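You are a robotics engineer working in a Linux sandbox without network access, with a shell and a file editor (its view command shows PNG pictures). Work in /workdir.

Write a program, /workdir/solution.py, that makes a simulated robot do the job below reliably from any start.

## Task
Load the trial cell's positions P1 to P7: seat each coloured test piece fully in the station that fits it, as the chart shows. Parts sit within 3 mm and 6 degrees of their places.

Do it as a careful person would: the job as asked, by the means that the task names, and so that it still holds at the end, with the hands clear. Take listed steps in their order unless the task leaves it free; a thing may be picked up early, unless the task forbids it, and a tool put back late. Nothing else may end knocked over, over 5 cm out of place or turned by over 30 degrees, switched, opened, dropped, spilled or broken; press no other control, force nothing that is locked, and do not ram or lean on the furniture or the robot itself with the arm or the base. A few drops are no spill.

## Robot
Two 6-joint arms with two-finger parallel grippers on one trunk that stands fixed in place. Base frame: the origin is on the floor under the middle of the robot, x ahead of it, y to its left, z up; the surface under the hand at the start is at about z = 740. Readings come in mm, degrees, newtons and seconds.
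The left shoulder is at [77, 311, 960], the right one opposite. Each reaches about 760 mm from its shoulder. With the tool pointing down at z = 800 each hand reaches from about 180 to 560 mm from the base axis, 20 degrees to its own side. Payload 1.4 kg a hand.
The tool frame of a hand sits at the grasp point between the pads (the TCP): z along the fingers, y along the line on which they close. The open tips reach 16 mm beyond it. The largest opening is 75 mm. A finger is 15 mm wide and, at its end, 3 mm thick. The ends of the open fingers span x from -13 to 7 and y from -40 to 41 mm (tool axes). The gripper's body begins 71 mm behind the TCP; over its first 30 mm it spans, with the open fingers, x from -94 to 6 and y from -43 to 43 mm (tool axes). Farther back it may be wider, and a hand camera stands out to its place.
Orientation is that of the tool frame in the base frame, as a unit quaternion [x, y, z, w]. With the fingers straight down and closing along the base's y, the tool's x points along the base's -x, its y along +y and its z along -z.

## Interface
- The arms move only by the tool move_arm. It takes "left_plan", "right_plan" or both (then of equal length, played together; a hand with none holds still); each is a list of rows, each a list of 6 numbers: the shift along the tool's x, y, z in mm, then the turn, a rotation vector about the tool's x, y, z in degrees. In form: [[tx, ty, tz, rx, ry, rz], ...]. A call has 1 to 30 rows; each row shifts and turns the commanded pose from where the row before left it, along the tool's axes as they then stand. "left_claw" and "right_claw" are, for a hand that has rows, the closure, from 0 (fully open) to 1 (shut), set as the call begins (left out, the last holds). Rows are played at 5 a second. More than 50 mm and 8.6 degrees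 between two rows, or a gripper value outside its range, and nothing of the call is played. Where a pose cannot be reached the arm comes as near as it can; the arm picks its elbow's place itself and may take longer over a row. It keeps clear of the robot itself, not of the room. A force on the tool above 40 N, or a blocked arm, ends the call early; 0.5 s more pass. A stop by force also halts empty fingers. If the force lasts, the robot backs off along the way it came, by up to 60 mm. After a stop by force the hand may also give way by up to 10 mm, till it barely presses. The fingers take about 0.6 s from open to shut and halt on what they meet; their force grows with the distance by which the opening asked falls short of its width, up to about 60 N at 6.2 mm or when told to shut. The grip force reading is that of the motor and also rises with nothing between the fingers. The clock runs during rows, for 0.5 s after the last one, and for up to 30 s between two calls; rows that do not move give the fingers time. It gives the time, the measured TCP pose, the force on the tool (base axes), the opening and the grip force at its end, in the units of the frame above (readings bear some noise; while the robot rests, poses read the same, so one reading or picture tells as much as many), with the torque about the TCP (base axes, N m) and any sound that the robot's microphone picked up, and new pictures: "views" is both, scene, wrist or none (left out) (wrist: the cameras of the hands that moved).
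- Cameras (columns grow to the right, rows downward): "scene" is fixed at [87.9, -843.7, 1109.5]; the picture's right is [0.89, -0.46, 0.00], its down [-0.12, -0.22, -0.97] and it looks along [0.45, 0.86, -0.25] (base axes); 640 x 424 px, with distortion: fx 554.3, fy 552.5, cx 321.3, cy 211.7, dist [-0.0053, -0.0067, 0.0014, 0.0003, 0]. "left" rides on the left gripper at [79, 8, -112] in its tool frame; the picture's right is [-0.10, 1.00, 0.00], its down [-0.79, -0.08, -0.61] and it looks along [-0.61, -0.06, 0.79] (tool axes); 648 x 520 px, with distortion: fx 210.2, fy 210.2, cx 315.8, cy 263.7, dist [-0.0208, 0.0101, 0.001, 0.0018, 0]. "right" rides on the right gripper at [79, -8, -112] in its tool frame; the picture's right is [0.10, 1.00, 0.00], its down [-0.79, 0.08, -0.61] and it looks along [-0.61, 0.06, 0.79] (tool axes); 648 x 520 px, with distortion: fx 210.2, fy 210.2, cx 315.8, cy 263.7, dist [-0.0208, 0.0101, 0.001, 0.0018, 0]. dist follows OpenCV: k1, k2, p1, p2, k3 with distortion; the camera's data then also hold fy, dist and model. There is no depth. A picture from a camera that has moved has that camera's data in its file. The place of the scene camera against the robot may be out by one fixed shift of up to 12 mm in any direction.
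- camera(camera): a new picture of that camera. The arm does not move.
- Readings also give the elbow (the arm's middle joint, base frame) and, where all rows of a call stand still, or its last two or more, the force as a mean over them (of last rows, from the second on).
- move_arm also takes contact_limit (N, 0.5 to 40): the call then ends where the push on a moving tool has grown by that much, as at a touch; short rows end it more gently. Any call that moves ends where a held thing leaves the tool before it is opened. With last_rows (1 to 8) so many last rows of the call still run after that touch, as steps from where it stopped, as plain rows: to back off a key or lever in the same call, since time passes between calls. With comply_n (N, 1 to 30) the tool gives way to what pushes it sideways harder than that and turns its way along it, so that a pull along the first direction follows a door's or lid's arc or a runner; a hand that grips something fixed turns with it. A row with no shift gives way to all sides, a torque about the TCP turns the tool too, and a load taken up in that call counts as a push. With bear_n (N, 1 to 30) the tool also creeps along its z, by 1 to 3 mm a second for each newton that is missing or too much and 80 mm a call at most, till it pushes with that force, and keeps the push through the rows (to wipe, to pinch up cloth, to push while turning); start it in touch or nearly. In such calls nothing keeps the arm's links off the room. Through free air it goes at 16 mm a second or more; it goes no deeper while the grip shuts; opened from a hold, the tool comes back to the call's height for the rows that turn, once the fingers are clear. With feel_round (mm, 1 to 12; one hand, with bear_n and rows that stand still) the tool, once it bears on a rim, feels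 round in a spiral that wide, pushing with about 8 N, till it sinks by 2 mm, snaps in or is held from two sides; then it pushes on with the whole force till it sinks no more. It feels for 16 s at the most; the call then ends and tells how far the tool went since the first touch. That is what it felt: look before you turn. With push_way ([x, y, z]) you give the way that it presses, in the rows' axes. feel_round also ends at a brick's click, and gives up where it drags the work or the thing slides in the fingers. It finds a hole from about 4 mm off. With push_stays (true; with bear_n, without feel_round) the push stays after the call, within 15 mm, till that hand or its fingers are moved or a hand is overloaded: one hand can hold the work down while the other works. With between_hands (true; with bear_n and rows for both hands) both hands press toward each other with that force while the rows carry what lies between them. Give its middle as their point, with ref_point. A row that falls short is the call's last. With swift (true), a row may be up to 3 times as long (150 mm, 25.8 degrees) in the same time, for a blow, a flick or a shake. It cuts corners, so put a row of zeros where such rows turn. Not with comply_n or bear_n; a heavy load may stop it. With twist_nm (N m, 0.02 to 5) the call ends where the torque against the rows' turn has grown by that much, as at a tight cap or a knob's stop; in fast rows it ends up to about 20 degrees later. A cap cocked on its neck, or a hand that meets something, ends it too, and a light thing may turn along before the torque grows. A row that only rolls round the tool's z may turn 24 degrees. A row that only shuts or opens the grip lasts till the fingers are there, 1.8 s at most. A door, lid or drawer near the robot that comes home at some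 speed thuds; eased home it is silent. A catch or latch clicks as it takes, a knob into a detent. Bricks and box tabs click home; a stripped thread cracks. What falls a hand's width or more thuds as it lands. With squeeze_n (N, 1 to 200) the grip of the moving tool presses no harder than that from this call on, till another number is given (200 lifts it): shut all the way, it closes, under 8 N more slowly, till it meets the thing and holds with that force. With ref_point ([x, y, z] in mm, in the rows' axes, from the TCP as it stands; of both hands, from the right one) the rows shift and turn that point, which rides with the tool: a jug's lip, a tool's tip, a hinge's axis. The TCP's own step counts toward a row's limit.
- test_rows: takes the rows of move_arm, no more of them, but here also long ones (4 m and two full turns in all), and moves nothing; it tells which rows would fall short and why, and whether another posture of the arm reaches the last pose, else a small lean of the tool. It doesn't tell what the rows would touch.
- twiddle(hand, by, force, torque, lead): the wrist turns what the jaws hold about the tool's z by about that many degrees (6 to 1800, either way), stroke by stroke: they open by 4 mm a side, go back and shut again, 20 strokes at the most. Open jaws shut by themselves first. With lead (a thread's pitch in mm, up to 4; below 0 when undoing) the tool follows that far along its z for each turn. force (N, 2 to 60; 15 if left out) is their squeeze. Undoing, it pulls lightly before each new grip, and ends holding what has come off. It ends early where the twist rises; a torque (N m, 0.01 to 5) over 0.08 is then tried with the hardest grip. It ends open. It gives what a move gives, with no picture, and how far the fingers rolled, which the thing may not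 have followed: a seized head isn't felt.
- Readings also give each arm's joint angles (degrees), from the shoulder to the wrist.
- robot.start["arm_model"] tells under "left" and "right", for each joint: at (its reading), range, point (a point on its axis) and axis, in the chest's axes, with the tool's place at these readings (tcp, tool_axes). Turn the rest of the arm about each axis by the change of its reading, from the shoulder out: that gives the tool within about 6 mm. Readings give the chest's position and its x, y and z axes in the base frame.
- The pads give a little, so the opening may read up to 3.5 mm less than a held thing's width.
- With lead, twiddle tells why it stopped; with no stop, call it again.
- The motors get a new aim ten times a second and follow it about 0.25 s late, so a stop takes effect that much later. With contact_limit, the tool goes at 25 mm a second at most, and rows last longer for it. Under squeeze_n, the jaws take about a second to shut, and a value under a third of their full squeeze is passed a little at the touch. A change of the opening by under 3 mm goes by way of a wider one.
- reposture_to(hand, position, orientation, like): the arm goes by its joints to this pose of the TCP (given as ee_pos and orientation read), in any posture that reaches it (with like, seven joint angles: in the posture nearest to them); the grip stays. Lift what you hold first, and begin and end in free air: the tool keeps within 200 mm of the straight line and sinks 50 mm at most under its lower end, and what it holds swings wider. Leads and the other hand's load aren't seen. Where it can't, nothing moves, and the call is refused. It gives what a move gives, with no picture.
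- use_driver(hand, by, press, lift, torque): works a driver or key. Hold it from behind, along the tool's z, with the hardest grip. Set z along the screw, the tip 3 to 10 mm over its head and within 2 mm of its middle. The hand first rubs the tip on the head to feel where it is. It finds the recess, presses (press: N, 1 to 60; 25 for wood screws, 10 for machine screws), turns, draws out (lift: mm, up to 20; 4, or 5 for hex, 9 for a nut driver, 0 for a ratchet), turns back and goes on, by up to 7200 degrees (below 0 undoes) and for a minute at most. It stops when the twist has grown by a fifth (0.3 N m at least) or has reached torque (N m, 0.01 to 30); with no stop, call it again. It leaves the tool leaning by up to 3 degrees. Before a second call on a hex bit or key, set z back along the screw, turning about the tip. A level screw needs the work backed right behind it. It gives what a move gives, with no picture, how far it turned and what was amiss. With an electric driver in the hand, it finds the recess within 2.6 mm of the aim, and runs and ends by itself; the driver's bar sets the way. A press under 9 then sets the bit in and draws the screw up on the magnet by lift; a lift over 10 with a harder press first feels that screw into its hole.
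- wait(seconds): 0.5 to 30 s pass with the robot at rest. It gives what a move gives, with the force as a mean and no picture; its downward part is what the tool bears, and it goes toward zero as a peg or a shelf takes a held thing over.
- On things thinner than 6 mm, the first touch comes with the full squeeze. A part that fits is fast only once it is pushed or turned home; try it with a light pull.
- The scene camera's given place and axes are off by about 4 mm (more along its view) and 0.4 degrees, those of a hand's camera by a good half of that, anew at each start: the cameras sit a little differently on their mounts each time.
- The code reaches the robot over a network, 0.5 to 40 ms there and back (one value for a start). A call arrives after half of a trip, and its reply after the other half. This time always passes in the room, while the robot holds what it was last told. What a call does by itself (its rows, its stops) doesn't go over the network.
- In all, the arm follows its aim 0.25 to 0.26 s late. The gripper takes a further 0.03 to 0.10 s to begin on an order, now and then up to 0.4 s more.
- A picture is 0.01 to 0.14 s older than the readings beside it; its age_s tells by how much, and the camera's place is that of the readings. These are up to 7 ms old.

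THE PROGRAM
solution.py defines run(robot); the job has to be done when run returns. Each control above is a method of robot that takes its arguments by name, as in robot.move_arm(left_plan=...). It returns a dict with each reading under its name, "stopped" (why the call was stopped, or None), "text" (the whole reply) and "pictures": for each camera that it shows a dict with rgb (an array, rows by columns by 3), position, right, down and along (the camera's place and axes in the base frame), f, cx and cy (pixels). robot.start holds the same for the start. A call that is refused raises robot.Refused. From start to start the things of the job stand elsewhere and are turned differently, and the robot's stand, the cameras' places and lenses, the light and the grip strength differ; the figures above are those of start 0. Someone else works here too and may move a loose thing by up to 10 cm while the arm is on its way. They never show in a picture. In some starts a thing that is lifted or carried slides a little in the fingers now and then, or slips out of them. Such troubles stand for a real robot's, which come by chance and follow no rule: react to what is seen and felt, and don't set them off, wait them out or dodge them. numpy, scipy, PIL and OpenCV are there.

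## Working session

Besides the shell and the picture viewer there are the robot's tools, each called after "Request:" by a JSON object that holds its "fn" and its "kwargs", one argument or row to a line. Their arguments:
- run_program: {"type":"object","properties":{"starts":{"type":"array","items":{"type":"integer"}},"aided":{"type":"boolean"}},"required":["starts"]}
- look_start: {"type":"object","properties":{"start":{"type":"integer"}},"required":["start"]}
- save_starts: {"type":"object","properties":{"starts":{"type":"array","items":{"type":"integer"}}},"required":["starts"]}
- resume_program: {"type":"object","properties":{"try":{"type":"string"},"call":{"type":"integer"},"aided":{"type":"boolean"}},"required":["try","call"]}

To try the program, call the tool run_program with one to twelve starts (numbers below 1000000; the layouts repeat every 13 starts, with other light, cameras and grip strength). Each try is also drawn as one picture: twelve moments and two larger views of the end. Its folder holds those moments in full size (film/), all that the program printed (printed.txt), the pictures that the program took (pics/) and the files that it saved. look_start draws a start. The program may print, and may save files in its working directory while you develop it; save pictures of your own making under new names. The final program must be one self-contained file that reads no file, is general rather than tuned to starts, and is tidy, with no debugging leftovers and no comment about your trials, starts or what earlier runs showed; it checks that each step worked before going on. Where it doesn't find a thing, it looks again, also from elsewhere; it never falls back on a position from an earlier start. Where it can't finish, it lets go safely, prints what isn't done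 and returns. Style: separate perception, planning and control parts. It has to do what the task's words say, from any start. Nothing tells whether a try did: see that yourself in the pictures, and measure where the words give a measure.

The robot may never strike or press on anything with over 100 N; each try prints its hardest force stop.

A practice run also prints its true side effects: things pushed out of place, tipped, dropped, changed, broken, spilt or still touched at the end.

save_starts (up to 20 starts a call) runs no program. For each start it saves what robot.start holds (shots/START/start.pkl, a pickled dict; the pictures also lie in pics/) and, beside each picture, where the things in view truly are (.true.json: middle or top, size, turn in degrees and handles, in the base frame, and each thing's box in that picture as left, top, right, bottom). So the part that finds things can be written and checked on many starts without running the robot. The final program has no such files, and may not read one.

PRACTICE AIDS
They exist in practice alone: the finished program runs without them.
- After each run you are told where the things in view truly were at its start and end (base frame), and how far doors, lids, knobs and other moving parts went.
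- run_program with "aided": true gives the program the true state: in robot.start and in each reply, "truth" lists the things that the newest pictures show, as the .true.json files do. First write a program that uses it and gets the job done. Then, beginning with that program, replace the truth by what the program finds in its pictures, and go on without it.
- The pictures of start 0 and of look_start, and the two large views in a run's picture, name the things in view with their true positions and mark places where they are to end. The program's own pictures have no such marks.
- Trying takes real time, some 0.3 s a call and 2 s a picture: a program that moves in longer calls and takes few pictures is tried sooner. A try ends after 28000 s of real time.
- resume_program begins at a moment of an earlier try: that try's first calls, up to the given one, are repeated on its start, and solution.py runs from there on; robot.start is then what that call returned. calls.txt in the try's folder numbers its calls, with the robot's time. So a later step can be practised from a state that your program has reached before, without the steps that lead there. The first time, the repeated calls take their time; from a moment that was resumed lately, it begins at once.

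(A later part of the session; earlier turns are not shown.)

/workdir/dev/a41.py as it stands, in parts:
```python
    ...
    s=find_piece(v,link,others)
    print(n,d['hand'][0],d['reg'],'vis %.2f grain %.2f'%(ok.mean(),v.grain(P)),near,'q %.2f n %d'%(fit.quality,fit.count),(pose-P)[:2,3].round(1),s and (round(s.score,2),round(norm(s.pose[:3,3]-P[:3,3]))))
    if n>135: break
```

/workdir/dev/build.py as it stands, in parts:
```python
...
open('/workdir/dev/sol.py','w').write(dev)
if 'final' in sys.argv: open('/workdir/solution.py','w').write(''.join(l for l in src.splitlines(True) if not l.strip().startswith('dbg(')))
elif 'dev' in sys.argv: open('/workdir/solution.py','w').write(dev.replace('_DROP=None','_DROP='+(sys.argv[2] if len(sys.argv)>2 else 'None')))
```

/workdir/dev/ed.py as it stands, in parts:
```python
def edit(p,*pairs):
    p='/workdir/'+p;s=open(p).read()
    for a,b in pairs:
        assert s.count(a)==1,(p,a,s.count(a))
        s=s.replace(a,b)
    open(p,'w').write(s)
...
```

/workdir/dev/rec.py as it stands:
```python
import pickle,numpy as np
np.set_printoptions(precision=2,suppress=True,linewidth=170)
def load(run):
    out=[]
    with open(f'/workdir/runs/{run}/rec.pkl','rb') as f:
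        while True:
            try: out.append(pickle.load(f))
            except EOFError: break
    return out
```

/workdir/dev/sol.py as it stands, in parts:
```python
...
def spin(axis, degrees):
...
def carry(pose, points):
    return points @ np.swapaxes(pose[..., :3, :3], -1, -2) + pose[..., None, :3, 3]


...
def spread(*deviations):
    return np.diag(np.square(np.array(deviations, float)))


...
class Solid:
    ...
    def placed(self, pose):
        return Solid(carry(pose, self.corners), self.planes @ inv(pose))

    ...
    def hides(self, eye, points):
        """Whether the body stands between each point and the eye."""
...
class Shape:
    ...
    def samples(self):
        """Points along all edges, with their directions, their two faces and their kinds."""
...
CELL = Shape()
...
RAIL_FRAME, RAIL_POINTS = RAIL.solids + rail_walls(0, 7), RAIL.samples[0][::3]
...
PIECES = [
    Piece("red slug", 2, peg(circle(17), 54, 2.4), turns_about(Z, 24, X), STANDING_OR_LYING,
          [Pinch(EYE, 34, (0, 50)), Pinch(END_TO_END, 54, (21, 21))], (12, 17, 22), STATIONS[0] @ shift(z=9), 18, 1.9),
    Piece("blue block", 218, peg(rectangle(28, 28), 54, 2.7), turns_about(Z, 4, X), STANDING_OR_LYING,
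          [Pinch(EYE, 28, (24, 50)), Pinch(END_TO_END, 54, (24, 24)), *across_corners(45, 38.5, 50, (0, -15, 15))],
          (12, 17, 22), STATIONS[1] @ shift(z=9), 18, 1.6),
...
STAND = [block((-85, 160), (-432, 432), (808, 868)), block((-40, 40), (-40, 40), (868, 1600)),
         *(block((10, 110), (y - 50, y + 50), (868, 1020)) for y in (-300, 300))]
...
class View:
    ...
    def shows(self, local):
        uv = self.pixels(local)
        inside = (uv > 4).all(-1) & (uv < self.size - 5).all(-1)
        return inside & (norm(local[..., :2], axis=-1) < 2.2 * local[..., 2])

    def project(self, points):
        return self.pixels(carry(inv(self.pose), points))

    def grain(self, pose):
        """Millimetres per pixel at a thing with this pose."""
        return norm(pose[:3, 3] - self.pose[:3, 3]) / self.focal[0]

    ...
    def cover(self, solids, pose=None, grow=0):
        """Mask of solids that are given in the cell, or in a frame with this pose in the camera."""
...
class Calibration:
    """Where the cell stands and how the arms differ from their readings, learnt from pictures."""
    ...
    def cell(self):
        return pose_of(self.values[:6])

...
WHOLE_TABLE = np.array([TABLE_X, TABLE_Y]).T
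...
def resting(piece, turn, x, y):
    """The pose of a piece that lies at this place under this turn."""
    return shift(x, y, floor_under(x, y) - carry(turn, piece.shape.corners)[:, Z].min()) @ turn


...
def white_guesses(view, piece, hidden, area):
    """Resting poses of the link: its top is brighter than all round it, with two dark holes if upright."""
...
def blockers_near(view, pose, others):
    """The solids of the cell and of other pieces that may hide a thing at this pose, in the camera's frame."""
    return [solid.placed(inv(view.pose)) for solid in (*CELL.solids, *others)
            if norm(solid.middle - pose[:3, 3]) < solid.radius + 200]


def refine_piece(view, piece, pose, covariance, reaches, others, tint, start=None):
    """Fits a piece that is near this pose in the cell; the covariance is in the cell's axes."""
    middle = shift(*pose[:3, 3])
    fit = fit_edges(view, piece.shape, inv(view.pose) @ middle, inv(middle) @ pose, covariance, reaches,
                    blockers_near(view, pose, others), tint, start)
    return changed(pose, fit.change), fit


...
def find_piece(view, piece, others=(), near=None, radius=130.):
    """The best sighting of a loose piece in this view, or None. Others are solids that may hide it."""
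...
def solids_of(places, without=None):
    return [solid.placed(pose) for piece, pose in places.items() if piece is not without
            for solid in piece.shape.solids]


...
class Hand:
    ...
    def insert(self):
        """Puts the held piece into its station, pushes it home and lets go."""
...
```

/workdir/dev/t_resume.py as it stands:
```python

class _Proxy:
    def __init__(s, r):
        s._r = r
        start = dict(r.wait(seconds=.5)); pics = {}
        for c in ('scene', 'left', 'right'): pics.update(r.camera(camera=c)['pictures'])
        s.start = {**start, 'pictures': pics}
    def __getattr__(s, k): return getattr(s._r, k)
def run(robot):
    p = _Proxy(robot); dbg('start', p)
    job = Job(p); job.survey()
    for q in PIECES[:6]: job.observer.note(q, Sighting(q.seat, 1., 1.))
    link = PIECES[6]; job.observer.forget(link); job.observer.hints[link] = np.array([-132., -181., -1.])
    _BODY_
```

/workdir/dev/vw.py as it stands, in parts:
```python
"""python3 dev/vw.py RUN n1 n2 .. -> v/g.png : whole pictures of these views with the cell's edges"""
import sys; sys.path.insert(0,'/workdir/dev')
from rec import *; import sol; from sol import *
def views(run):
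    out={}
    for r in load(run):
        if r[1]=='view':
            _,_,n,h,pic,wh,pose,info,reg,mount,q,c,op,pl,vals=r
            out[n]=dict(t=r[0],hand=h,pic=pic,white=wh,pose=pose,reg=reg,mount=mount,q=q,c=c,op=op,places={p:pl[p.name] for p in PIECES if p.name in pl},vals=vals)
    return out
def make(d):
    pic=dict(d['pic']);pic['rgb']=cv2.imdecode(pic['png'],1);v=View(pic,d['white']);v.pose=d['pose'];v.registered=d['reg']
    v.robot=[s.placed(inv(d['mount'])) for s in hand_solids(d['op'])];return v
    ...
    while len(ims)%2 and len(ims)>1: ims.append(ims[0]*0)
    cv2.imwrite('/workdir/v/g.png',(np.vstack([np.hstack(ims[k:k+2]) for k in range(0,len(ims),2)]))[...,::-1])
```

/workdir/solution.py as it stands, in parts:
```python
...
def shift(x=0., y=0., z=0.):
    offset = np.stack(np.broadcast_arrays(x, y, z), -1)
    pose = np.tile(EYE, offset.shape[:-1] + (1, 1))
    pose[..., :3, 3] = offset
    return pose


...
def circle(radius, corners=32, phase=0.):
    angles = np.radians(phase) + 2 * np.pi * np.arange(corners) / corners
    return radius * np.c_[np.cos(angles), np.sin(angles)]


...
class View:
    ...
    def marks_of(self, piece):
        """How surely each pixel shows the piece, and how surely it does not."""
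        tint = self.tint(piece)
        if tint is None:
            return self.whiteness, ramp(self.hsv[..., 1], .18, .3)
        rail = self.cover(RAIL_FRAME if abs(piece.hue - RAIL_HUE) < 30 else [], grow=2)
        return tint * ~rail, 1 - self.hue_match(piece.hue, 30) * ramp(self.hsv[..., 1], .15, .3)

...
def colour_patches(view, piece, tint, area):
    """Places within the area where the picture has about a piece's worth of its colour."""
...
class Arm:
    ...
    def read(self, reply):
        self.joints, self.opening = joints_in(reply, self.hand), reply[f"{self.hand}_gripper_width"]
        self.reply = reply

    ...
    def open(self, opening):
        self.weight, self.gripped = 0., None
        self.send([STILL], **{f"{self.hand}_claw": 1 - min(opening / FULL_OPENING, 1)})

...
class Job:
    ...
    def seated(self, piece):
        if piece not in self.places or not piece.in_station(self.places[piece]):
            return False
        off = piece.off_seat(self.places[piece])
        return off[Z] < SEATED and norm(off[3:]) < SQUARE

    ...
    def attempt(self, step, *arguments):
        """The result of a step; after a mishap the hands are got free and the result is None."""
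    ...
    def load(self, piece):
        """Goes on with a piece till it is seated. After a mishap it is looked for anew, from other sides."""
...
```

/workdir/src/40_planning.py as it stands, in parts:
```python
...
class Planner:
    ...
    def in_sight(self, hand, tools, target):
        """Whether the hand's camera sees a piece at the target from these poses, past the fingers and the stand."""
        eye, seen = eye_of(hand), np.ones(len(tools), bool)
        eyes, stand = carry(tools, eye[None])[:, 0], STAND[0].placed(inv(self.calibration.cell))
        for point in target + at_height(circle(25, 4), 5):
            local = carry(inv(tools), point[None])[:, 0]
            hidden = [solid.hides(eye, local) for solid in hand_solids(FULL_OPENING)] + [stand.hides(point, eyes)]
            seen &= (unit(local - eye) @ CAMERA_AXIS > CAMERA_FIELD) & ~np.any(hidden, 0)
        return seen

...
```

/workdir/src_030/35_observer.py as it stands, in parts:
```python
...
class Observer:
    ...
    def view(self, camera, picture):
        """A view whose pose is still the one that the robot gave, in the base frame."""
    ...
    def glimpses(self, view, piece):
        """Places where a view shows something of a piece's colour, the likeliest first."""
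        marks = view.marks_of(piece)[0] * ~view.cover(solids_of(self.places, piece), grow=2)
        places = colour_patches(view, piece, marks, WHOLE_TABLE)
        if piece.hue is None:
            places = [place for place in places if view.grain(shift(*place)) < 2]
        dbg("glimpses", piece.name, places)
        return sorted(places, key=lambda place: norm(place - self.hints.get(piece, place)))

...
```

Request:
{"fn": "resume_program", "kwargs": {
  "try": "030_start95",
  "call": 315
}}

```text
start 95: the program ran to its end; ended at 746 s after 94 calls; force stops 0; side effects: none; picture: runs/031_start95/film.png
truly, at the start (base frame, mm): round slug middle [341.0, -171.0, 767.0], turned 58.0 degrees; square block middle [101.0, -693.0, 767.0], turned -85.0 degrees; hollow bush middle [230.0, -740.0, 762.0], turned -95.0 degrees; hexagon plug middle [655.0, -257.0, 768.0], turned 131.0 degrees; short shaft middle [606.0, -72.0, 755.0], turned -110.0 degrees; flat key middle [558.0, -146.0, 764.0], turned -81.0 degrees; two-hole link middle [104.0, -496.0, 751.0], turned 83.0 degrees
truly, at the end (base frame, mm): round slug middle [443.0, -351.0, 787.0], turned 21.0 degrees; square block middle [472.0, -458.0, 837.0], turned -15.0 degrees; hollow bush middle [366.0, -429.0, 798.0], turned -40.0 degrees; hexagon plug middle [385.0, -526.0, 851.0], turned 103.0 degrees; short shaft middle [288.0, -507.0, 787.0], turned 65.0 degrees; flat key middle [323.0, -607.0, 823.0], turned -135.0 degrees; two-hole link middle [148.0, -413.0, 751.0], turned 82.0 degrees; position chart middle [541.0, -716.0, 873.0], turned -142.0 degrees
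```

```bash
cd /workdir && cat > dev/a45.py <<'EOF'
import sys; sys.path.insert(0,'/workdir/dev')
from vw import *
run=sys.argv[1]
V=views(run);link=PIECES[6]
P=resting(link,spin(Z,82+43.7),-165,-88.3);ims=[]
for n,d in V.items():
    v=make(d);cal=Calibration();cal.values=d['vals']
    v.robot+=[s.placed(inv(cal.cell@v.pose)) for s in STAND]
    loc=carry(inv(v.pose)@P,link.shape.samples[0]);ok=v.shows(loc)
    for s in (*v.robot,*blockers_near(v,P,[])): ok&=~s.hides(np.zeros(3),loc)
    if ok.mean()<.2: continue
    others=solids_of(d['places'],link)
    hidden = v.robot_mask | v.cover([*CELL.solids, *RAIL_FRAME, *others], grow=1)
    g=white_guesses(v,link,hidden,WHOLE_TABLE)
    near=[(round(float(s),2),round(norm(q[:3,3]-P[:3,3]))) for s,q in g[:5]]
    pose,fit=refine_piece(v,link,P,spread(8,8,1,.3,.3,12),(5,4,3,2,2),others,None)
    s=find_piece(v,link,others)
    print(n,d['hand'][0],d['reg'],'vis %.2f grain %.2f'%(ok.mean(),v.grain(P)),near,'q %.2f n %d'%(fit.quality,fit.count),(pose-P)[:2,3].round(1),s and (round(float(s.score),2),round(norm(s.pose[:3,3]-P[:3,3]))))
    uv=v.project(P[None,:3,3])[0];k=2.5;M=np.array([[k,0,160-k*uv[0]],[0,k,160-k*uv[1]]])
    im=cv2.warpAffine(v.image,M,(320,320),flags=cv2.INTER_CUBIC).clip(0,255).astype(np.uint8);cv2.putText(im,str(n),(3,14),0,.5,(255,255,0));ims.append(im)
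while len(ims)%4: ims.append(ims[0]*0)
cv2.imwrite('/workdir/v/g.png',(np.vstack([np.hstack(ims[k:k+4]) for k in range(0,len(ims),4)]))[...,::-1])
EOF
OPENBLAS_NUM_THREADS=1 python3 dev/a45.py 031_start95
```

```text
3 l True vis 1.00 grain 1.44 [(0.91, 1), (0.91, 4), (0.78, 5), (0.76, 200), (0.74, 146)] q 0.83 n 213 [-1.3  4.3] (0.87, 5)
4 l True vis 0.50 grain 1.73 [(0.67, 710), (0.67, 710), (0.66, 710), (0.64, 122), (0.63, 171)] q 0.68 n 81 [-0.1  0.2] (0.3, 671)
5 l True vis 1.00 grain 2.91 [(0.82, 381), (0.81, 82), (0.78, 380), (0.76, 377), (0.76, 580)] q 0.80 n 213 [-0.5  3.1] (0.72, 549)
7 r True vis 0.49 grain 1.54 [(0.67, 523), (0.64, 255), (0.64, 119), (0.61, 525), (0.61, 257)] q 0.80 n 115 [0.1 1. ] None
8 r True vis 0.45 grain 1.89 [(0.72, 394), (0.67, 168), (0.64, 393), (0.59, 541), (0.57, 391)] q 0.82 n 113 [0.5 0.2] (0.61, 399)
9 r True vis 1.00 grain 1.47 [(0.85, 6), (0.82, 6), (0.79, 3), (0.73, 624), (0.69, 3)] q 0.67 n 213 [-0.4  2.1] (0.73, 2)
10 r True vis 0.61 grain 1.37 [(0.73, 84), (0.73, 87), (0.73, 84), (0.66, 79), (0.66, 82)] q 0.59 n 132 [ 0.5 -0.1] None
11 r True vis 0.94 grain 1.36 [(0.69, 166), (0.58, 6), (0.55, 169), (0.54, 5), (0.5, 79)] q 0.58 n 200 [ 0.  -0.4] (0.57, 1)
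12 r True vis 1.00 grain 1.34 [(0.9, 5), (0.88, 5), (0.84, 6), (0.76, 3), (0.73, 7)] q 0.70 n 198 [-0.   1.5] (0.73, 2)
13 r True vis 0.61 grain 1.33 [(0.95, 705), (0.95, 706), (0.95, 708), (0.95, 706), (0.95, 706)] q 0.71 n 132 [ 0.2 -0. ] (0.46, 363)
14 r True vis 1.00 grain 1.34 [(0.85, 6), (0.79, 7), (0.72, 6), (0.71, 199), (0.62, 108)] q 0.63 n 198 [-0.1  1.6] None
15 r True vis 1.00 grain 1.36 [(0.84, 3), (0.84, 3), (0.82, 6), (0.79, 5), (0.77, 7)] q 0.79 n 198 [-0.3  2.1] (0.81, 2)
16 r True vis 1.00 grain 1.43 [(0.88, 3), (0.84, 1), (0.83, 4), (0.82, 7), (0.79, 3)] q 0.77 n 213 [-0.6  2.7] (0.83, 3)
17 r True vis 0.91 grain 1.37 [(0.7, 34), (0.66, 34), (0.66, 166), (0.65, 33), (0.62, 33)] q 0.64 n 192 [-0.2 -0.5] None
18 r True vis 1.00 grain 1.34 [(0.95, 3), (0.95, 3), (0.94, 5), (0.93, 5), (0.92, 5)] q 0.84 n 198 [0.3 1.7] (0.88, 2)
19 r True vis 0.92 grain 1.36 [(0.69, 34), (0.68, 34), (0.65, 166), (0.59, 33), (0.58, 33)] q 0.63 n 193 [-0.2  0.1] None
20 r True vis 1.00 grain 1.30 [(0.93, 3), (0.92, 2), (0.9, 6), (0.9, 6), (0.84, 3)] q 0.72 n 213 [-0.4  2. ] (0.83, 2)
```

View /workdir/v/g.png

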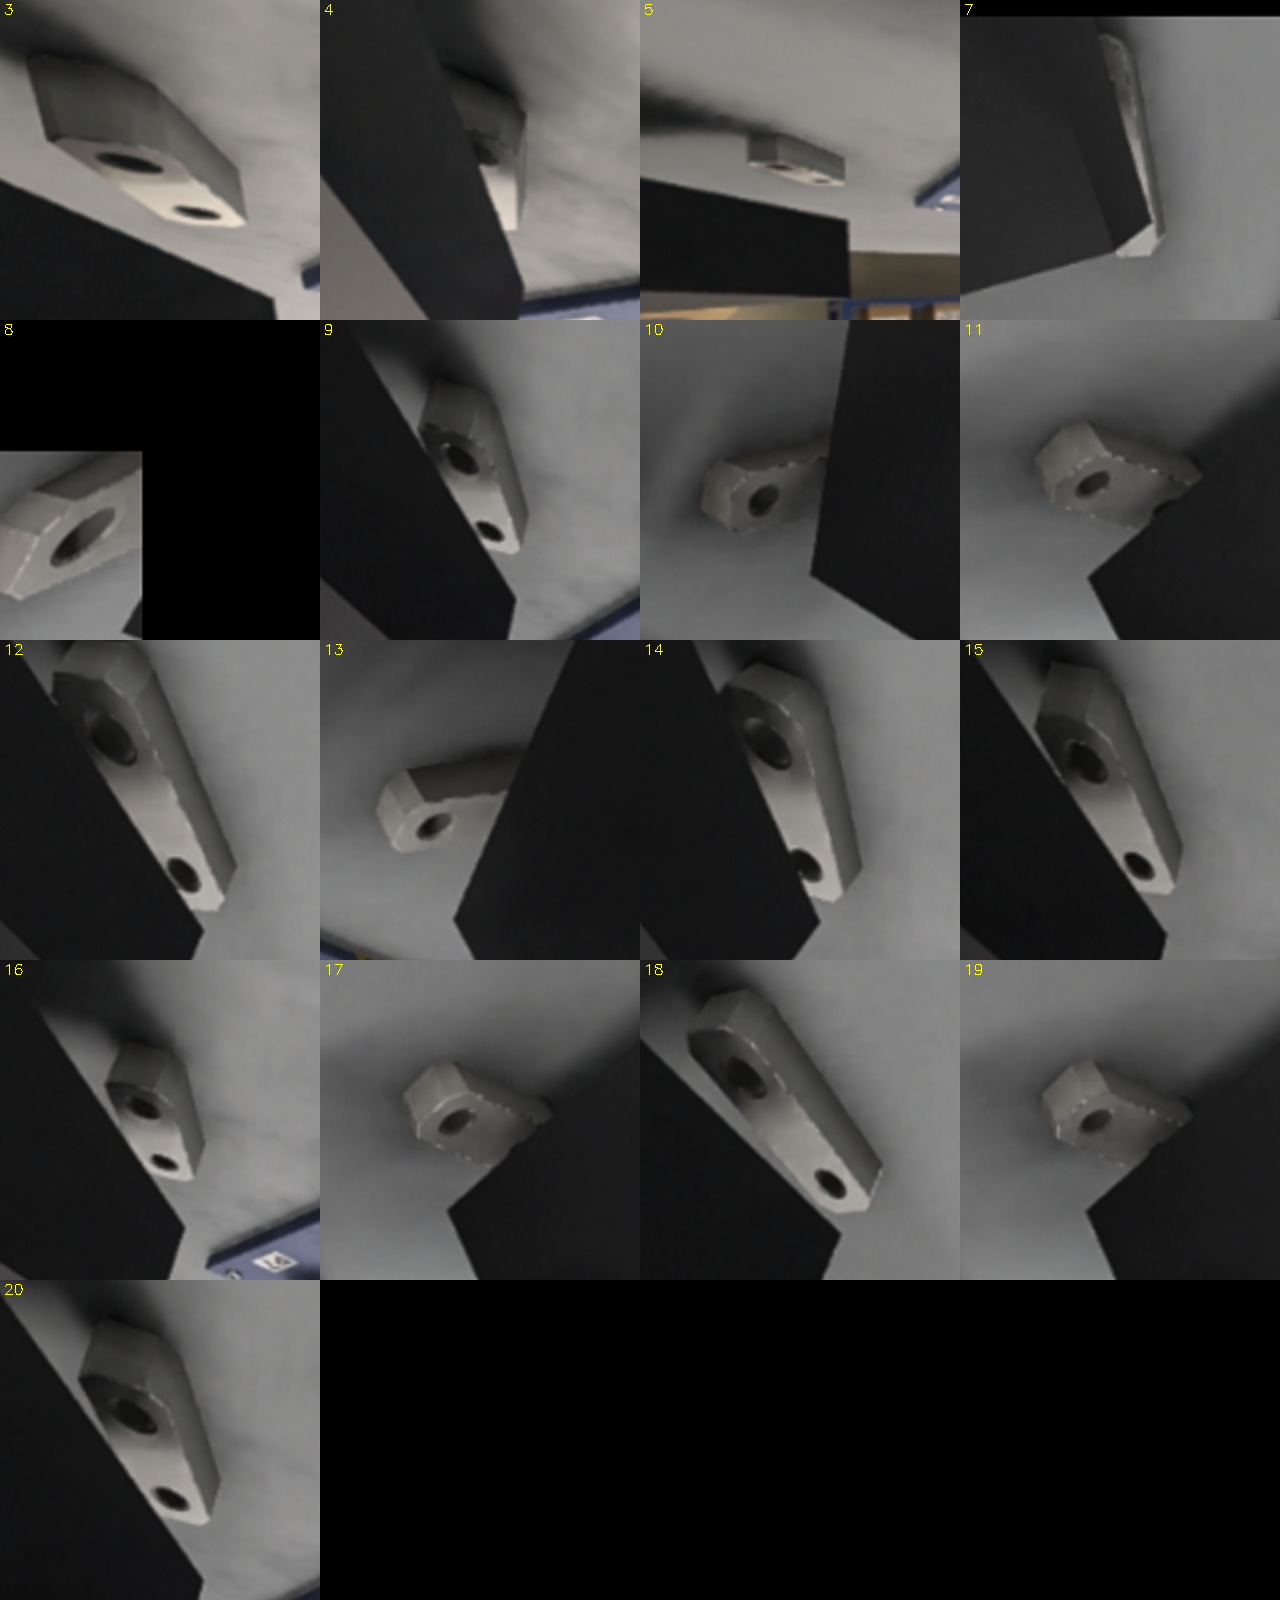

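```bash
cd /workdir && cat > /tmp/e3.py <<'EOF'
import sys; sys.path.insert(0,'/workdir/dev')
from ed import *
edit('src/40_planning.py',("circle(25, 4), 5)","circle(32, 6), 10)"))
edit('src/35_observer.py',('''        """Places where a view shows something of a piece's colour, the likeliest first."""
        marks = view.marks_of(piece)[0] * ~view.cover(solids_of(self.places, piece), grow=2)
        places = colour_patches(view, piece, marks, WHOLE_TABLE)
        if piece.hue is None:
            places = [place for place in places if view.grain(shift(*place)) < 2]
''','''        """Places where a view shows something of a piece's colour or shape, the likeliest first."""
        others = solids_of(self.places, piece)
        places = colour_patches(view, piece, view.marks_of(piece)[0] * ~view.cover(others, grow=2), WHOLE_TABLE)
        if piece.hue is None:
            doubtful = find_piece(view, piece, others)
            places += [doubtful.pose[:3, 3]] if doubtful and doubtful.score > .6 else []
            places = [place for place in places if view.grain(shift(*place)) < 2]
'''))
EOF
python3 /tmp/e3.py; python3 dev/build.py dev && python3 - <<'EOF'
t=open('/workdir/dev/t_resume.py').read().replace('_BODY_','''job.load(link)
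    for h in job.hands.values(): job.attempt(h.park)
    print(job.seated(link))''')
open('/workdir/solution.py','a').write(t)
EOF
```

```text
(no output)
```

Request:
{"fn": "resume_program", "kwargs": {
  "try": "030_start95",
  "call": 315
}}

```text
start 95: the program ran to its end; ended at 2246 s after 1165 calls; force stops 0; side effects: none; picture: runs/032_start95/film.png
truly, at the start (base frame, mm): round slug middle [341.0, -171.0, 767.0], turned 58.0 degrees; square block middle [101.0, -693.0, 767.0], turned -85.0 degrees; hollow bush middle [230.0, -740.0, 762.0], turned -95.0 degrees; hexagon plug middle [655.0, -257.0, 768.0], turned 131.0 degrees; short shaft middle [606.0, -72.0, 755.0], turned -110.0 degrees; flat key middle [558.0, -146.0, 764.0], turned -81.0 degrees; two-hole link middle [104.0, -496.0, 751.0], turned 83.0 degrees
truly, at the end (base frame, mm): round slug middle [443.0, -351.0, 787.0], turned 21.0 degrees; square block middle [472.0, -458.0, 837.0], turned -15.0 degrees; hollow bush middle [366.0, -429.0, 798.0], turned -38.0 degrees; hexagon plug middle [385.0, -526.0, 851.0], turned 103.0 degrees; short shaft middle [288.0, -507.0, 787.0], turned 65.0 degrees; flat key middle [323.0, -607.0, 823.0], turned -135.0 degrees; two-hole link middle [145.0, -412.0, 751.0], turned 86.0 degrees
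the white link is no longer where it was
the white link is no longer where it was
the white link is no longer where it was
the white link is no longer where it was
the white link is no longer where it was
the right arm does not get to its aim
the white link is no longer where it was
the white link is no longer where it was
the white link is no longer where it was
the right arm does not get to its aim
the white link is no longer where it was
the jaws did not close on the white link
the white link is not where it was
the white link is no longer where it was
the white link is no longer where it was
the white link is no longer where it was
the white link is no longer where it was
the right arm does not get to its aim
False
```

```bash
cd /workdir && cat runs/032_start95/log.txt | cut -c1-170 | tail -120; cat runs/032_start95/printed.txt
```

```text
1775.6   track white link 0.61 [-159.9  -82.7   -1.1    0.1    0.1  134.8] 
1775.6   pick white link h0 [ 9.6  3.  15.6 -1.8 -2.8  1.5]
1777.6 NOTE astray [ 1.2 -3.4 -0.7  2.2  1.7  1. ]
1792.4 NOTE astray [ 1.3 -3.  -1.1  2.9  1.9  1.3]
1807.1 NOTE astray [ 1.  -3.3 -1.   2.7  1.3  0.9]
1821.7 NOTE astray [ 1.  -3.3 -1.   2.7  1.2  0.8]
1834.5 v95 r q0.88 n339 [-0.1  0.4  0.5 -0.1  0.  -0.3] 
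1834.5   track white link 0.66 [-157.3  -86.5   -1.     0.1    0.1  134.9] 
1834.5   pick white link h0 [ 6.9  7.3 16.7 -1.3 -2.1  1.1]
1836.0 GRIP white link 0.3 want 64 at [ 0.7  1.6 41.6]
1836.0 MISHAP the jaws did not close on the white link
1839.7 NOTE astray [ -0.2   9.3   1.6 -10.8   0.1  -0.3]
1842.1 NOTE astray [74.6 21.1 -1.2  5.9 53.7 71.7]
1850.8 v96 r q0.82 n1669 [-0.   1.5  0.9 -0.3 -0.1 -0.1] 
1850.8   STATION white link q0.00 g1.3 [ 0. -0.  0.  0.  0. -0.] 
1850.8   STATION white link q0.00 g3.4 [ 0. -0.  0.  0.  0. -0.] 
1861.5 v97 r q0.82 n1337 [ 0.3  0.6  1.7 -0.2  0.   0.1] 
1861.5   STATION white link q0.00 g1.1 [ 0. -0.  0.  0.  0. -0.] 
1874.2 v98 r q0.89 n1479 [ 0.4 -1.  -0.2 -0.1  0.1  0. ] 
1874.2   STATION white link q0.00 g1.9 [ 0. -0.  0.  0.  0. -0.] 
1882.2 v99 r q0.88 n1617 [-0.3  0.4  1.  -0.1 -0.1 -0.1] 
1882.2   STATION white link q0.00 g1.7 [ 0. -0.  0.  0.  0. -0.] 
1882.2 PLAN white link right lean 31 w64+9 c41.4 [-160.5  -82.1   19.2] -> [ -10. -360.   -1.]
1897.3 v100 r q0.93 n445 [ 0.  -0.4 -0.1 -0.1  0.1 -0.1] 
1897.3   track white link 0.45 [-164.9  -90.5   -1.     0.     0.1  130.6] 
1897.3 MISHAP the white link is not where it was
1911.1 v101 r q0.86 n1473 [-0.  -0.9 -0.3 -0.2  0.1  0. ] 
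1911.1   STATION white link q0.00 g1.9 [ 0. -0.  0.  0.  0. -0.] 
1911.1   STATION white link q0.00 g3.4 [ 0. -0.  0.  0.  0. -0.] 
1929.6 v102 r q0.82 n1592 [ 0.3  0.3  0.7 -0.1 -0.   0.1] 
1929.6   STATION white link q0.00 g1.1 [ 0. -0.  0.  0.  0. -0.] 
1944.1 v103 r q0.86 n1603 [ 0.   0.   0.6 -0.1 -0.1  0. ] 
1944.1   STATION white link q0.00 g1.7 [ 0. -0.  0.  0.  0. -0.] 
1944.1 PLAN white link right lean 30 w64+9 c39.9 [-160.3  -82.4   19. ] -> [ -10. -360.   -1.]
1958.4 v104 r q0.91 n453 [-0.1 -0.6 -0.1  0.   0.  -0.1] 
1958.4   track white link 0.66 [-166.4  -87.1   -1.3    0.    -0.   134.9] 
1958.4 PLAN white link right lean 30 w64+9 c44.1 [-158.6  -79.3   17.9] -> [ -10. -360.   -1.]
1967.0 v105 r q0.92 n418 [ 0.2 -0.4  0.   0.  -0.  -0. ] 
1967.0   track white link 0.92 [-167.7  -83.1   -1.3    0.    -0.   134.9] 
1968.5 NOTE astray [ 0.2 -3.9 -4.8  7.2  0.2  0.6]
1970.2 NOTE astray [ 0.3 -3.9 -4.9  6.9  0.1  0.5]
1977.8 NOTE astray [ 0.2 -1.2 -2.5  2.6  0.3  0.6]
1984.0 v106 r q0.90 n315 [-0.1 -0.3  0.2 -0.2 -0.1 -0.1] 
1984.0   track white link 0.78 [-164.5  -83.1   -1.4    0.    -0.   134.9] 
1984.0   pick white link h17 [ 3.4  3.2  5.4 -0.8  0.3 -0. ]
2012.7 v107 r q0.92 n230 [-0.8 -0.6  1.2 -0.  -0.  -0.1] 
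2012.7   track white link 0.00 [-164.5  -83.1   -1.4    0.    -0.   134.9] 
2012.7 MISHAP the white link is no longer where it was
2015.5 NOTE astray [ -0.   10.    1.6 -11.9   0.1  -0.1]
2017.4 NOTE astray [ -35.2   30.7   -3.4   -1.6  -17.2 -112.3]
2019.1 NOTE astray [ -35.2   28.7   -4.4    1.   -17.2 -112.4]
2028.0 v108 r q0.86 n1652 [ 0.7  0.   0.4 -0.1 -0.1  0.2] 
2028.0   STATION white link q0.00 g2.0 [ 0. -0.  0.  0.  0. -0.] 
2028.0 PLAN white link right lean 30 w64+9 c42.4 [-159.3  -80.5   18.4] -> [ -10. -360.   -1.]
2041.4 v109 r q0.89 n386 [ 0.2 -0.5 -0.2 -0.   0.   0. ] 
2041.4   track white link 0.94 [-167.4  -82.4   -0.8   -0.1   -0.1  135.1] 
2042.8 NOTE astray [-1.7 -3.1 -5.5  7.5 -0.7  1.8]
2044.7 NOTE astray [-1.1 -2.9 -5.3  6.6 -0.6  1.6]
2050.2 NOTE astray [-1.  -0.4 -3.4  3.7 -0.9  0.6]
2059.2 v110 r q0.89 n307 [ 0.3 -0.   0.3 -0.1 -0.1 -0.2] 
2059.2   track white link 0.76 [-164.7  -82.9   -0.8   -0.1   -0.1  134.7] 
2059.2   pick white link h17 [ 5.   3.3  7.4  0.3  1.  -1.8]
2060.3 NOTE creep [-0.  -2.  -0.1 -0.4  1.   0. ]
2063.8 v111 r q0.89 n309 [-0.1 -0.3  0.4 -0.1 -0.  -0.1] 
2063.8   track white link 0.81 [-164.5  -83.1   -0.8   -0.1   -0.1  134.8] 
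2063.8   pick white link h17 [ 5.3  1.   5.1 -0.6  0.9 -1.6]
2064.7 NOTE astray [ 0.1 -0.9 -4.8  7.1 -0.5  1.6]
2065.5 NOTE astray [ 0.2 -1.2 -5.   7.6 -0.5  1.7]
2080.6 NOTE creep [ 0.2 -1.2 -0.1  0.5 -0.9  0.1]
2091.2 v112 r q0.92 n223 [-0.3 -0.1  1.3 -0.1  0.  -0.1] 
2091.2   track white link 0.00 [-164.5  -83.1   -0.8   -0.1   -0.1  134.8] 
2091.2 MISHAP the white link is no longer where it was
2093.3 NOTE astray [ -0.2  10.9   1.4 -11.8   0.   -0. ]
2095.2 NOTE astray [58.6 21.2  8.6 -4.8 41.3 71.5]
2097.0 NOTE astray [58.7 18.5  7.9 -2.9 41.3 71.5]
2105.2 v113 r q0.82 n1558 [ 0.   0.5  1.8 -0.2  0.1  0. ] 
2105.2   STATION white link q0.00 g1.1 [ 0. -0.  0.  0.  0. -0.] 
2105.2   STATION white link q0.00 g3.4 [ 0. -0.  0.  0.  0. -0.] 
2113.2 v114 r q0.83 n1553 [ 0.1  0.7  1.6 -0.1  0.1  0. ] 
2113.2   STATION white link q0.00 g1.1 [ 0. -0.  0.  0.  0. -0.] 
2129.4 v115 r q0.86 n1640 [ 0.5  0.1 -0.3 -0.   0.   0.1] 
2129.4   STATION white link q0.00 g2.0 [ 0. -0.  0.  0.  0. -0.] 
2129.4 PLAN white link right lean 30 w64+9 c43.2 [-159.4  -80.5   18.3] -> [ -10. -360.   -1.]
2144.5 v116 r q0.89 n384 [ 0.1 -0.7 -0.2 -0.1  0.   0. ] 
2144.5   track white link 0.91 [-167.4  -82.7   -0.9   -0.1   -0.1  134.7] 
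2146.1 NOTE astray [-0.9 -2.9 -5.2  7.1 -0.6  2.5]
2148.0 NOTE astray [-0.7 -3.1 -5.1  6.7 -0.3  2.1]
2154.6 NOTE astray [-0.2 -0.6 -2.5  2.5 -0.2  1. ]
2158.1 v117 r q0.89 n317 [ 0.1 -0.   0.4 -0.1 -0.1 -0.2] 
2158.1   track white link 0.76 [-163.9  -82.9   -0.9   -0.1   -0.1  134.6] 
2158.1   pick white link h17 [ 3.2  3.2  5.6 -0.1 -0.  -1.4]
2160.2 NOTE astray [ 0.  -2.1 -1.3  1.6 -0.2  0.6]
2164.0 NOTE creep [ 0.2 -1.  -0.8  1.7  0.1  0.1]
2176.6 v118 r q0.91 n276 [-0.4 -0.   0.8 -0.2 -0.1 -0.2] 
2176.6   track white link 0.00 [-163.9  -82.9   -0.9   -0.1   -0.1  134.6] 
2176.6 MISHAP the white link is no longer where it was
2179.4 NOTE astray [ -0.2   9.6   1.6 -11.1   0.1  -0.2]
2181.3 NOTE astray [ -34.7   30.3   -5.2    1.7  -16.6 -111.1]
2183.5 NOTE astray [ -34.6   20.6   -8.3   13.8  -16.6 -111. ]
2192.2 v119 r q0.85 n1668 [ 0.5 -0.1 -0.5 -0.2  0.1  0.1] 
2192.2   STATION white link q0.00 g2.0 [ 0. -0.  0.  0.  0. -0.] 
2192.2 PLAN white link right lean 30 w64+9 c43.6 [-159.3  -80.3   18.4] -> [ -10. -360.   -1.]
2206.1 v120 r q0.88 n388 [ 0.2 -0.7 -0.2 -0.   0.1  0. ] 
2206.1   track white link 0.94 [-167.3  -82.8   -0.8   -0.    -0.   134.8] 
2207.5 NOTE astray [-1.2 -3.2 -5.5  7.8 -0.6  2.6]
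2209.4 NOTE astray [-0.9 -3.  -5.3  6.9 -0.4  2.4]
2216.1 NOTE astray [-0.7 -0.7 -2.8  2.8 -0.2  1. ]
2219.5 v121 r q0.90 n307 [-0.   0.1  0.4 -0.1 -0.1 -0.2] 
2219.5   track white link 0.76 [-164.9  -82.2   -0.8   -0.    -0.   135.1] 
2219.5   pick white link h17 [ 3.9  1.3  5.4 -0.4  0.4 -2.2]
2229.1 NOTE creep [ 0.  -1.  -1.4  2.   0.6  0.2]
2239.1 v122 r q0.93 n223 [-0.3 -0.   1.  -0.1 -0.1 -0.2] 
2239.1   track white link 0.00 [-164.9  -82.2   -0.8   -0.    -0.   135.1] 
2239.1 MISHAP the white link is no longer where it was
2241.5 NOTE astray [  0.   10.8   1.4 -12.2   0.1   0. ]
2242.3 NOTE astray [  8.3  29.   37.8 -36.9  15.2   6.2]
2243.1 NOTE astray [  8.3  29.   37.7 -36.8  15.2   6.2]
2243.9 NOTE astray [  8.3  29.   37.7 -36.8  15.2   6.2]
2243.9 MISHAP the right arm does not get to its aim
2245.4 NOTE astray [  0.   10.8   1.4 -12.1   0.1   0. ]
the white link is no longer where it was
the white link is no longer where it was
the white link is no longer where it was
the white link is no longer where it was
the white link is no longer where it was
the right arm does not get to its aim
the white link is no longer where it was
the white link is no longer where it was
the white link is no longer where it was
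the right arm does not get to its aim
the white link is no longer where it was
the jaws did not close on the white link
the white link is not where it was
the white link is no longer where it was
the white link is no longer where it was
the white link is no longer where it was
the white link is no longer where it was
the right arm does not get to its aim
False
```

```bash
cd /workdir && cat runs/032_start95/log.txt | cut -c1-170 | head -120; sed -n 315,330p runs/032_start95/calls.txt
```

```text
   0.0 mount [ 0.4  1.8  0.4 -0.1 -0.  -0.1] 0.9
   0.0 mount [ 1.8 -0.8 -1.8  0.  -0.1 -0.1] 0.83
   0.0 v1 l q0.41 n251 [-87.1 -12.6   4.1  -7.9   4.7   3.7] UNREG
   0.0 v2 r q0.78 n962 [-19.4  41.8   8.1  -0.5   0.6  -5.1] 
 580.3 v3 l q0.77 n2287 [ 7.3 -0.  32.5 -2.9 -3.4 -1.3] 
 588.6 v4 l q0.76 n2166 [-0.5 -0.2  1.5 -0.2 -0.2 -0.2] 
 596.2 v5 l q0.77 n2035 [-0.1 -2.7 -0.  -0.1  0.1  0.1] 
 611.0 v6 r q0.78 n2212 [-1.8  3.4  6.9  0.2 -0.7 -0.9] 
 619.1 v7 r q0.80 n1478 [-1.5 -1.  -0.2  0.1 -0.1 -0.2] 
 628.3 v8 r q0.80 n2173 [ 0.5 -0.6 -0.8  0.2  0.1  0.2] 
 628.3 cell [ 325.2 -459.   752.9   -0.5    0.9  -43.8] L [-1.  -1.   1.6  2.3  0.7 -0.5  0.5  0.3  0.3] R [ 0.6 -0.2 -0.8  1.4 -2.   4.1  0.5  0.1  0.6]
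 628.3    orange shaft [ 311.4 -493.1  768.4] 0.76 2.2
 628.3    white link [ 147.1 -404.8  755.9] 0.80 1.4
 628.3    red slug [ 451.1 -351.9  777.7] 0.92 1.8
 628.3    green bush [ 376.7 -422.3  773.9] 0.77 1.6
 628.3    yellow plug [ 453.8 -554.   778.8] 0.70 1.9
 628.3    purple key [ 438.8 -585.8  763.2] 0.79 2.6
 628.3    blue block [ 666.9 -372.   761.9] 0.78 3.8
 637.1 v9 r q0.89 n1114 [-0.3 -1.   0.5  0.   0.  -0. ] 
 637.1   STATION white link q0.00 g1.3 [ 0. -0.  0.  0.  0. -0.] 
 637.1 NOTE glimpses white link [[38.0, -301.0]]
 647.6 v10 r q0.87 n770 [-0.1 -0.7  0.5  0.1 -0.  -0.1] 
 647.6   STATION white link q0.00 g1.0 [ 0. -0.  0.  0.  0. -0.] 
 655.9 v11 r q0.86 n1572 [-0.4  0.4  0.7  0.1  0.2  0.1] 
 655.9   STATION white link q0.00 g1.2 [ 0. -0.  0.  0.  0. -0.] 
 664.8 v12 r q0.73 n333 [-0.4  0.2  0.9  0.1 -0.1 -0.1] 
 664.8   STATION white link q0.00 g0.9 [ 0. -0.  0.  0.  0. -0.] 
 664.8 NOTE located white link -0.12 [ 108.2 -393.7  108.4] [-0.1 -0.5 -0.9] 3 
 664.8   STATION white link q0.00 g3.4 [ 0. -0.  0.  0.  0. -0.] 
 678.4 v13 r q0.86 n1326 [ 1.4 -0.7 -0.9  0.1 -0.   0.1] 
 678.4   STATION white link q0.00 g1.7 [ 0. -0.  0.  0.  0. -0.] 
 688.5 v14 r q0.88 n994 [-0.6 -0.4  0.2  0.1  0.   0.1] 
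 688.5   STATION white link q0.00 g1.2 [ 0. -0.  0.  0.  0. -0.] 
 688.5 NOTE glimpses white link [[93.0, -254.0], [-137.0, -371.0], [-15.0, -340.0]]
 696.3 v15 r q0.85 n254 [-0.   0.4  0.5 -0.  -0.2 -0.1] 
 696.3   STATION white link q0.00 g1.4 [ 0. -0.  0.  0.  0. -0.] 
 703.2 v16 r q0.81 n1091 [-0.9  0.2 -0.2  0.1  0.1 -0.1] 
 703.2   STATION white link q0.00 g1.7 [ 0. -0.  0.  0.  0. -0.] 
 711.6 v17 r q0.00 n0 [0. 0. 0. 0. 0. 0.] UNREG
 711.6   STATION white link q0.00 g0.9 [ 0. -0.  0.  0.  0. -0.] 
 711.6 NOTE located white link 0.04 [ -38.2 -443.8  105. ] [ 0.5 -0.9  0. ] 3 
 722.3 v18 r q0.84 n629 [ 0.8  0.6 -0.  -0.   0.1 -0.2] 
 722.3   STATION white link q0.00 g1.2 [ 0. -0.  0.  0.  0. -0.] 
 729.2 v19 r q0.83 n1241 [-0.6  0.6  0.2  0.1  0.1  0. ] 
 729.2   STATION white link q0.00 g1.4 [ 0. -0.  0.  0.  0. -0.] 
 737.6 v20 r q0.68 n167 [-1.6  1.  -0.4 -0.1  0.1 -0.3] 
 737.6   STATION white link q0.00 g0.7 [ 0. -0.  0.  0.  0. -0.] 
 745.5 v21 r q0.91 n855 [-0.6 -0.7  0.3 -0.2 -0.   0.1] 
 745.5   STATION white link q0.00 g1.1 [ 0. -0.  0.  0.  0. -0.] 
 754.3 v22 r q0.84 n1470 [-0.3  0.3  1.2  0.1  0.1  0.2] 
 754.3   STATION white link q0.00 g1.0 [ 0. -0.  0.  0.  0. -0.] 
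 765.1 v23 r q0.84 n628 [ 0.3 -0.6  0.3 -0.2 -0.2 -0.1] 
 765.1   STATION white link q0.00 g1.0 [ 0. -0.  0.  0.  0. -0.] 
 765.1 NOTE located white link -0.01 [ 182.5 -332.   130.5] [-0.3  0.4  0.9] 3 
 775.1 v24 r q0.88 n1130 [-0.4 -0.9 -0.1  0.   0.  -0.1] 
 775.1   STATION white link q0.00 g1.7 [ 0. -0.  0.  0.  0. -0.] 
 775.1 NOTE glimpses white link [[53.0, -262.0]]
 784.2 v25 r q0.87 n922 [-0.1 -0.6  0.5 -0.1  0.   0.1] 
 784.2   STATION white link q0.00 g1.1 [ 0. -0.  0.  0.  0. -0.] 
 791.8 v26 r q0.87 n1670 [-0.1  0.2  0.4 -0.   0.1  0.2] 
 791.8   STATION white link q0.00 g1.1 [ 0. -0.  0.  0.  0. -0.] 
 800.8 v27 r q0.83 n684 [ 0.3 -0.4  0.5 -0.2 -0.2 -0.2] 
 800.8   STATION white link q0.00 g0.9 [ 0. -0.  0.  0.  0. -0.] 
 800.8 NOTE located white link 0.15 [ 135.9 -343.7  124.4] [0.  0.1 1. ] 3 
 810.9 v28 r q0.87 n1629 [-0.1  0.7  0.5 -0.   0.2 -0. ] 
 810.9   STATION white link q0.00 g1.7 [ 0. -0.  0.  0.  0. -0.] 
 810.9 NOTE glimpses white link [[-156.0, -96.0], [-167.0, -88.0]]
 818.6 v29 r q0.84 n1771 [ 0.5  1.2 -0.2  0.1  0.1  0. ] 
 818.6   STATION white link q0.00 g2.0 [ 0. -0.  0.  0.  0. -0.] 
 833.3 v30 r q0.85 n1525 [ 0.7 -0.2  1.  -0.1  0.1  0.2] 
 833.3   STATION white link q0.00 g1.1 [ 0. -0.  0.  0.  0. -0.] 
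 848.2 v31 r q0.88 n1183 [-0.6  0.9  0.2 -0.   0.2 -0.3] 
 848.2   STATION white link q0.00 g1.4 [ 0. -0.  0.  0.  0. -0.] 
 848.2 PLAN white link right lean 31 w64+9 c43.3 [-158.8  -81.9   20.5] -> [ -10. -360.   -1.]
 863.5 v32 r q0.90 n409 [-0.1  0.3  0.2 -0.1 -0.  -0.1] 
 863.5   track white link 0.85 [-164.   -86.3   -0.7    0.3    0.   134.5] 
 863.5 PLAN white link right lean 31 w64+9 c43.5 [-156.   -78.6   18.5] -> [ -10. -360.   -1.]
 873.5 v33 r q0.90 n507 [ 0.1 -0.1  0.7 -0.2  0.1 -0.2] 
 873.5   track white link 0.65 [-167.8  -86.8   -0.5    0.4    0.1  134.6] 
 873.5 PLAN white link right lean 31 w64+9 c53.3 [-158.8  -78.1   17.8] -> [ -10. -360.   -1.]
 881.5 v34 r q0.88 n495 [-0.3 -0.1  0.1 -0.3  0.1 -0.2] 
 881.5   track white link 0.46 [-168.7  -88.8   -0.5    0.4    0.1  134.6] 
 893.7 v35 r q0.87 n368 [-1.  -0.1  0.9 -0.4  0.  -0. ] 
 893.7   track white link 0.00 [-168.7  -88.8   -0.5    0.4    0.1  134.6] 
 893.7 MISHAP the white link is no longer where it was
 907.0 v36 r q0.82 n1668 [ 1.2 -0.6  1.  -0.8 -0.4  0.3] 
 907.0   STATION white link q0.00 g1.1 [ 0. -0.  0.  0.  0. -0.] 
 907.0   STATION white link q0.00 g3.4 [ 0. -0.  0.  0.  0. -0.] 
 913.8 v37 r q0.81 n1660 [ 0.7 -0.1  0.7 -0.6 -0.3  0.1] 
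 913.8   STATION white link q0.00 g1.1 [ 0. -0.  0.  0.  0. -0.] 
 928.5 v38 r q0.86 n1486 [-0.1 -0.9 -0.2 -0.2  0.1  0. ] 
 928.5   STATION white link q0.00 g2.0 [ 0. -0.  0.  0.  0. -0.] 
 935.6 v39 r q0.89 n1627 [-0.   0.2  1.2 -0.2 -0.  -0. ] 
 935.6   STATION white link q0.00 g1.7 [ 0. -0.  0.  0.  0. -0.] 
 935.6 NOTE glimpses white link [[-156.0, -96.0]]
 950.1 v40 r q0.85 n1542 [ 0.6  0.   1.  -0.2  0.1  0.1] 
 950.1   STATION white link q0.00 g1.1 [ 0. -0.  0.  0.  0. -0.] 
 952.5 v41 r q0.85 n1545 [ 0.4  0.1  0.9 -0.2  0.1  0.1] 
 952.5   STATION white link q0.00 g1.1 [ 0. -0.  0.  0.  0. -0.] 
 966.6 v42 r q0.82 n1779 [ 0.1  0.2 -0.2 -0.1  0.1  0.1] 
 966.6   STATION white link q0.00 g2.0 [ 0. -0.  0.  0.  0. -0.] 
 977.7 v43 r q0.91 n1296 [ 1.1 -0.3  1.5  0.   0.1  0.1] 
 977.7   STATION white link q0.00 g1.7 [ 0. -0.  0.  0.  0. -0.] 
 992.4 v44 l q0.81 n1703 [-1.8 -0.3  0.7 -0.1  0.   0. ] 
 992.4   STATION white link q0.00 g3.0 [ 0. -0.  0.  0.  0. -0.] 
 992.4 PLAN white link right lean 30 w64+9 c40.9 [-161.5  -80.3   18.1] -> [ -10. -360.   -1.]
1008.7 v45 r q0.91 n327 [ 0.7 -0.2  0.2 -0.2  0.1 -0.1] 
1008.7   track white link 0.89 [-166.5  -82.3   -0.5   -0.     0.   134.1] 
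1010.1 NOTE astray [-2.2 -2.2 -5.8  7.1 -1.9  2.7]
1012.0 NOTE astray [-1.7 -2.3 -5.6  6.5 -1.7  2.7]
1018.7 NOTE astray [-1.3 -0.  -4.5  4.5 -1.1  1.8]
1030.7 v46 r q0.90 n342 [ 0.   0.3  1.1 -0.1 -0.1 -0.4] 
1030.7   track white link 0.00 [-166.5  -82.3   -0.5   -0.     0.   134.1] 
1030.7 MISHAP the white link is no longer where it was
1032.8 NOTE astray [  0.1   8.    2.8 -12.1   0.1  -0.2]
1041.1 NOTE astray [ 1.  -0.1 -0.9  0.3  0.4 -1.8]
1042.6 v47 r q0.83 n1592 [ 0.1 -0.3  0.2 -0.3  0.2  0. ] 
1042.6   STATION white link q0.00 g2.0 [ 0. -0.  0.  0.  0. -0.] 
1042.6 PLAN white link right lean 30 w64+9 c40.1 [-158.   -80.3   19.6] -> [ -10. -360.   -1.]
1056.4 v48 r q0.92 n417 [-0.  -0.4  0.3 -0.   0.1 -0.1] 
315 559.5 s camera
316 560.5 s wait
317 560.5 s camera
318 560.5 s camera
319 560.6 s camera
320 561.3 s reposture_to
321 562.0 s reposture_to
322 565.8 s reposture_to
323 570.0 s move_arm
324 570.7 s reposture_to
325 577.5 s move_arm
326 579.6 s move_arm
327 580.3 s move_arm
328 580.4 s camera
329 583.7 s reposture_to
330 587.9 s move_arm
```

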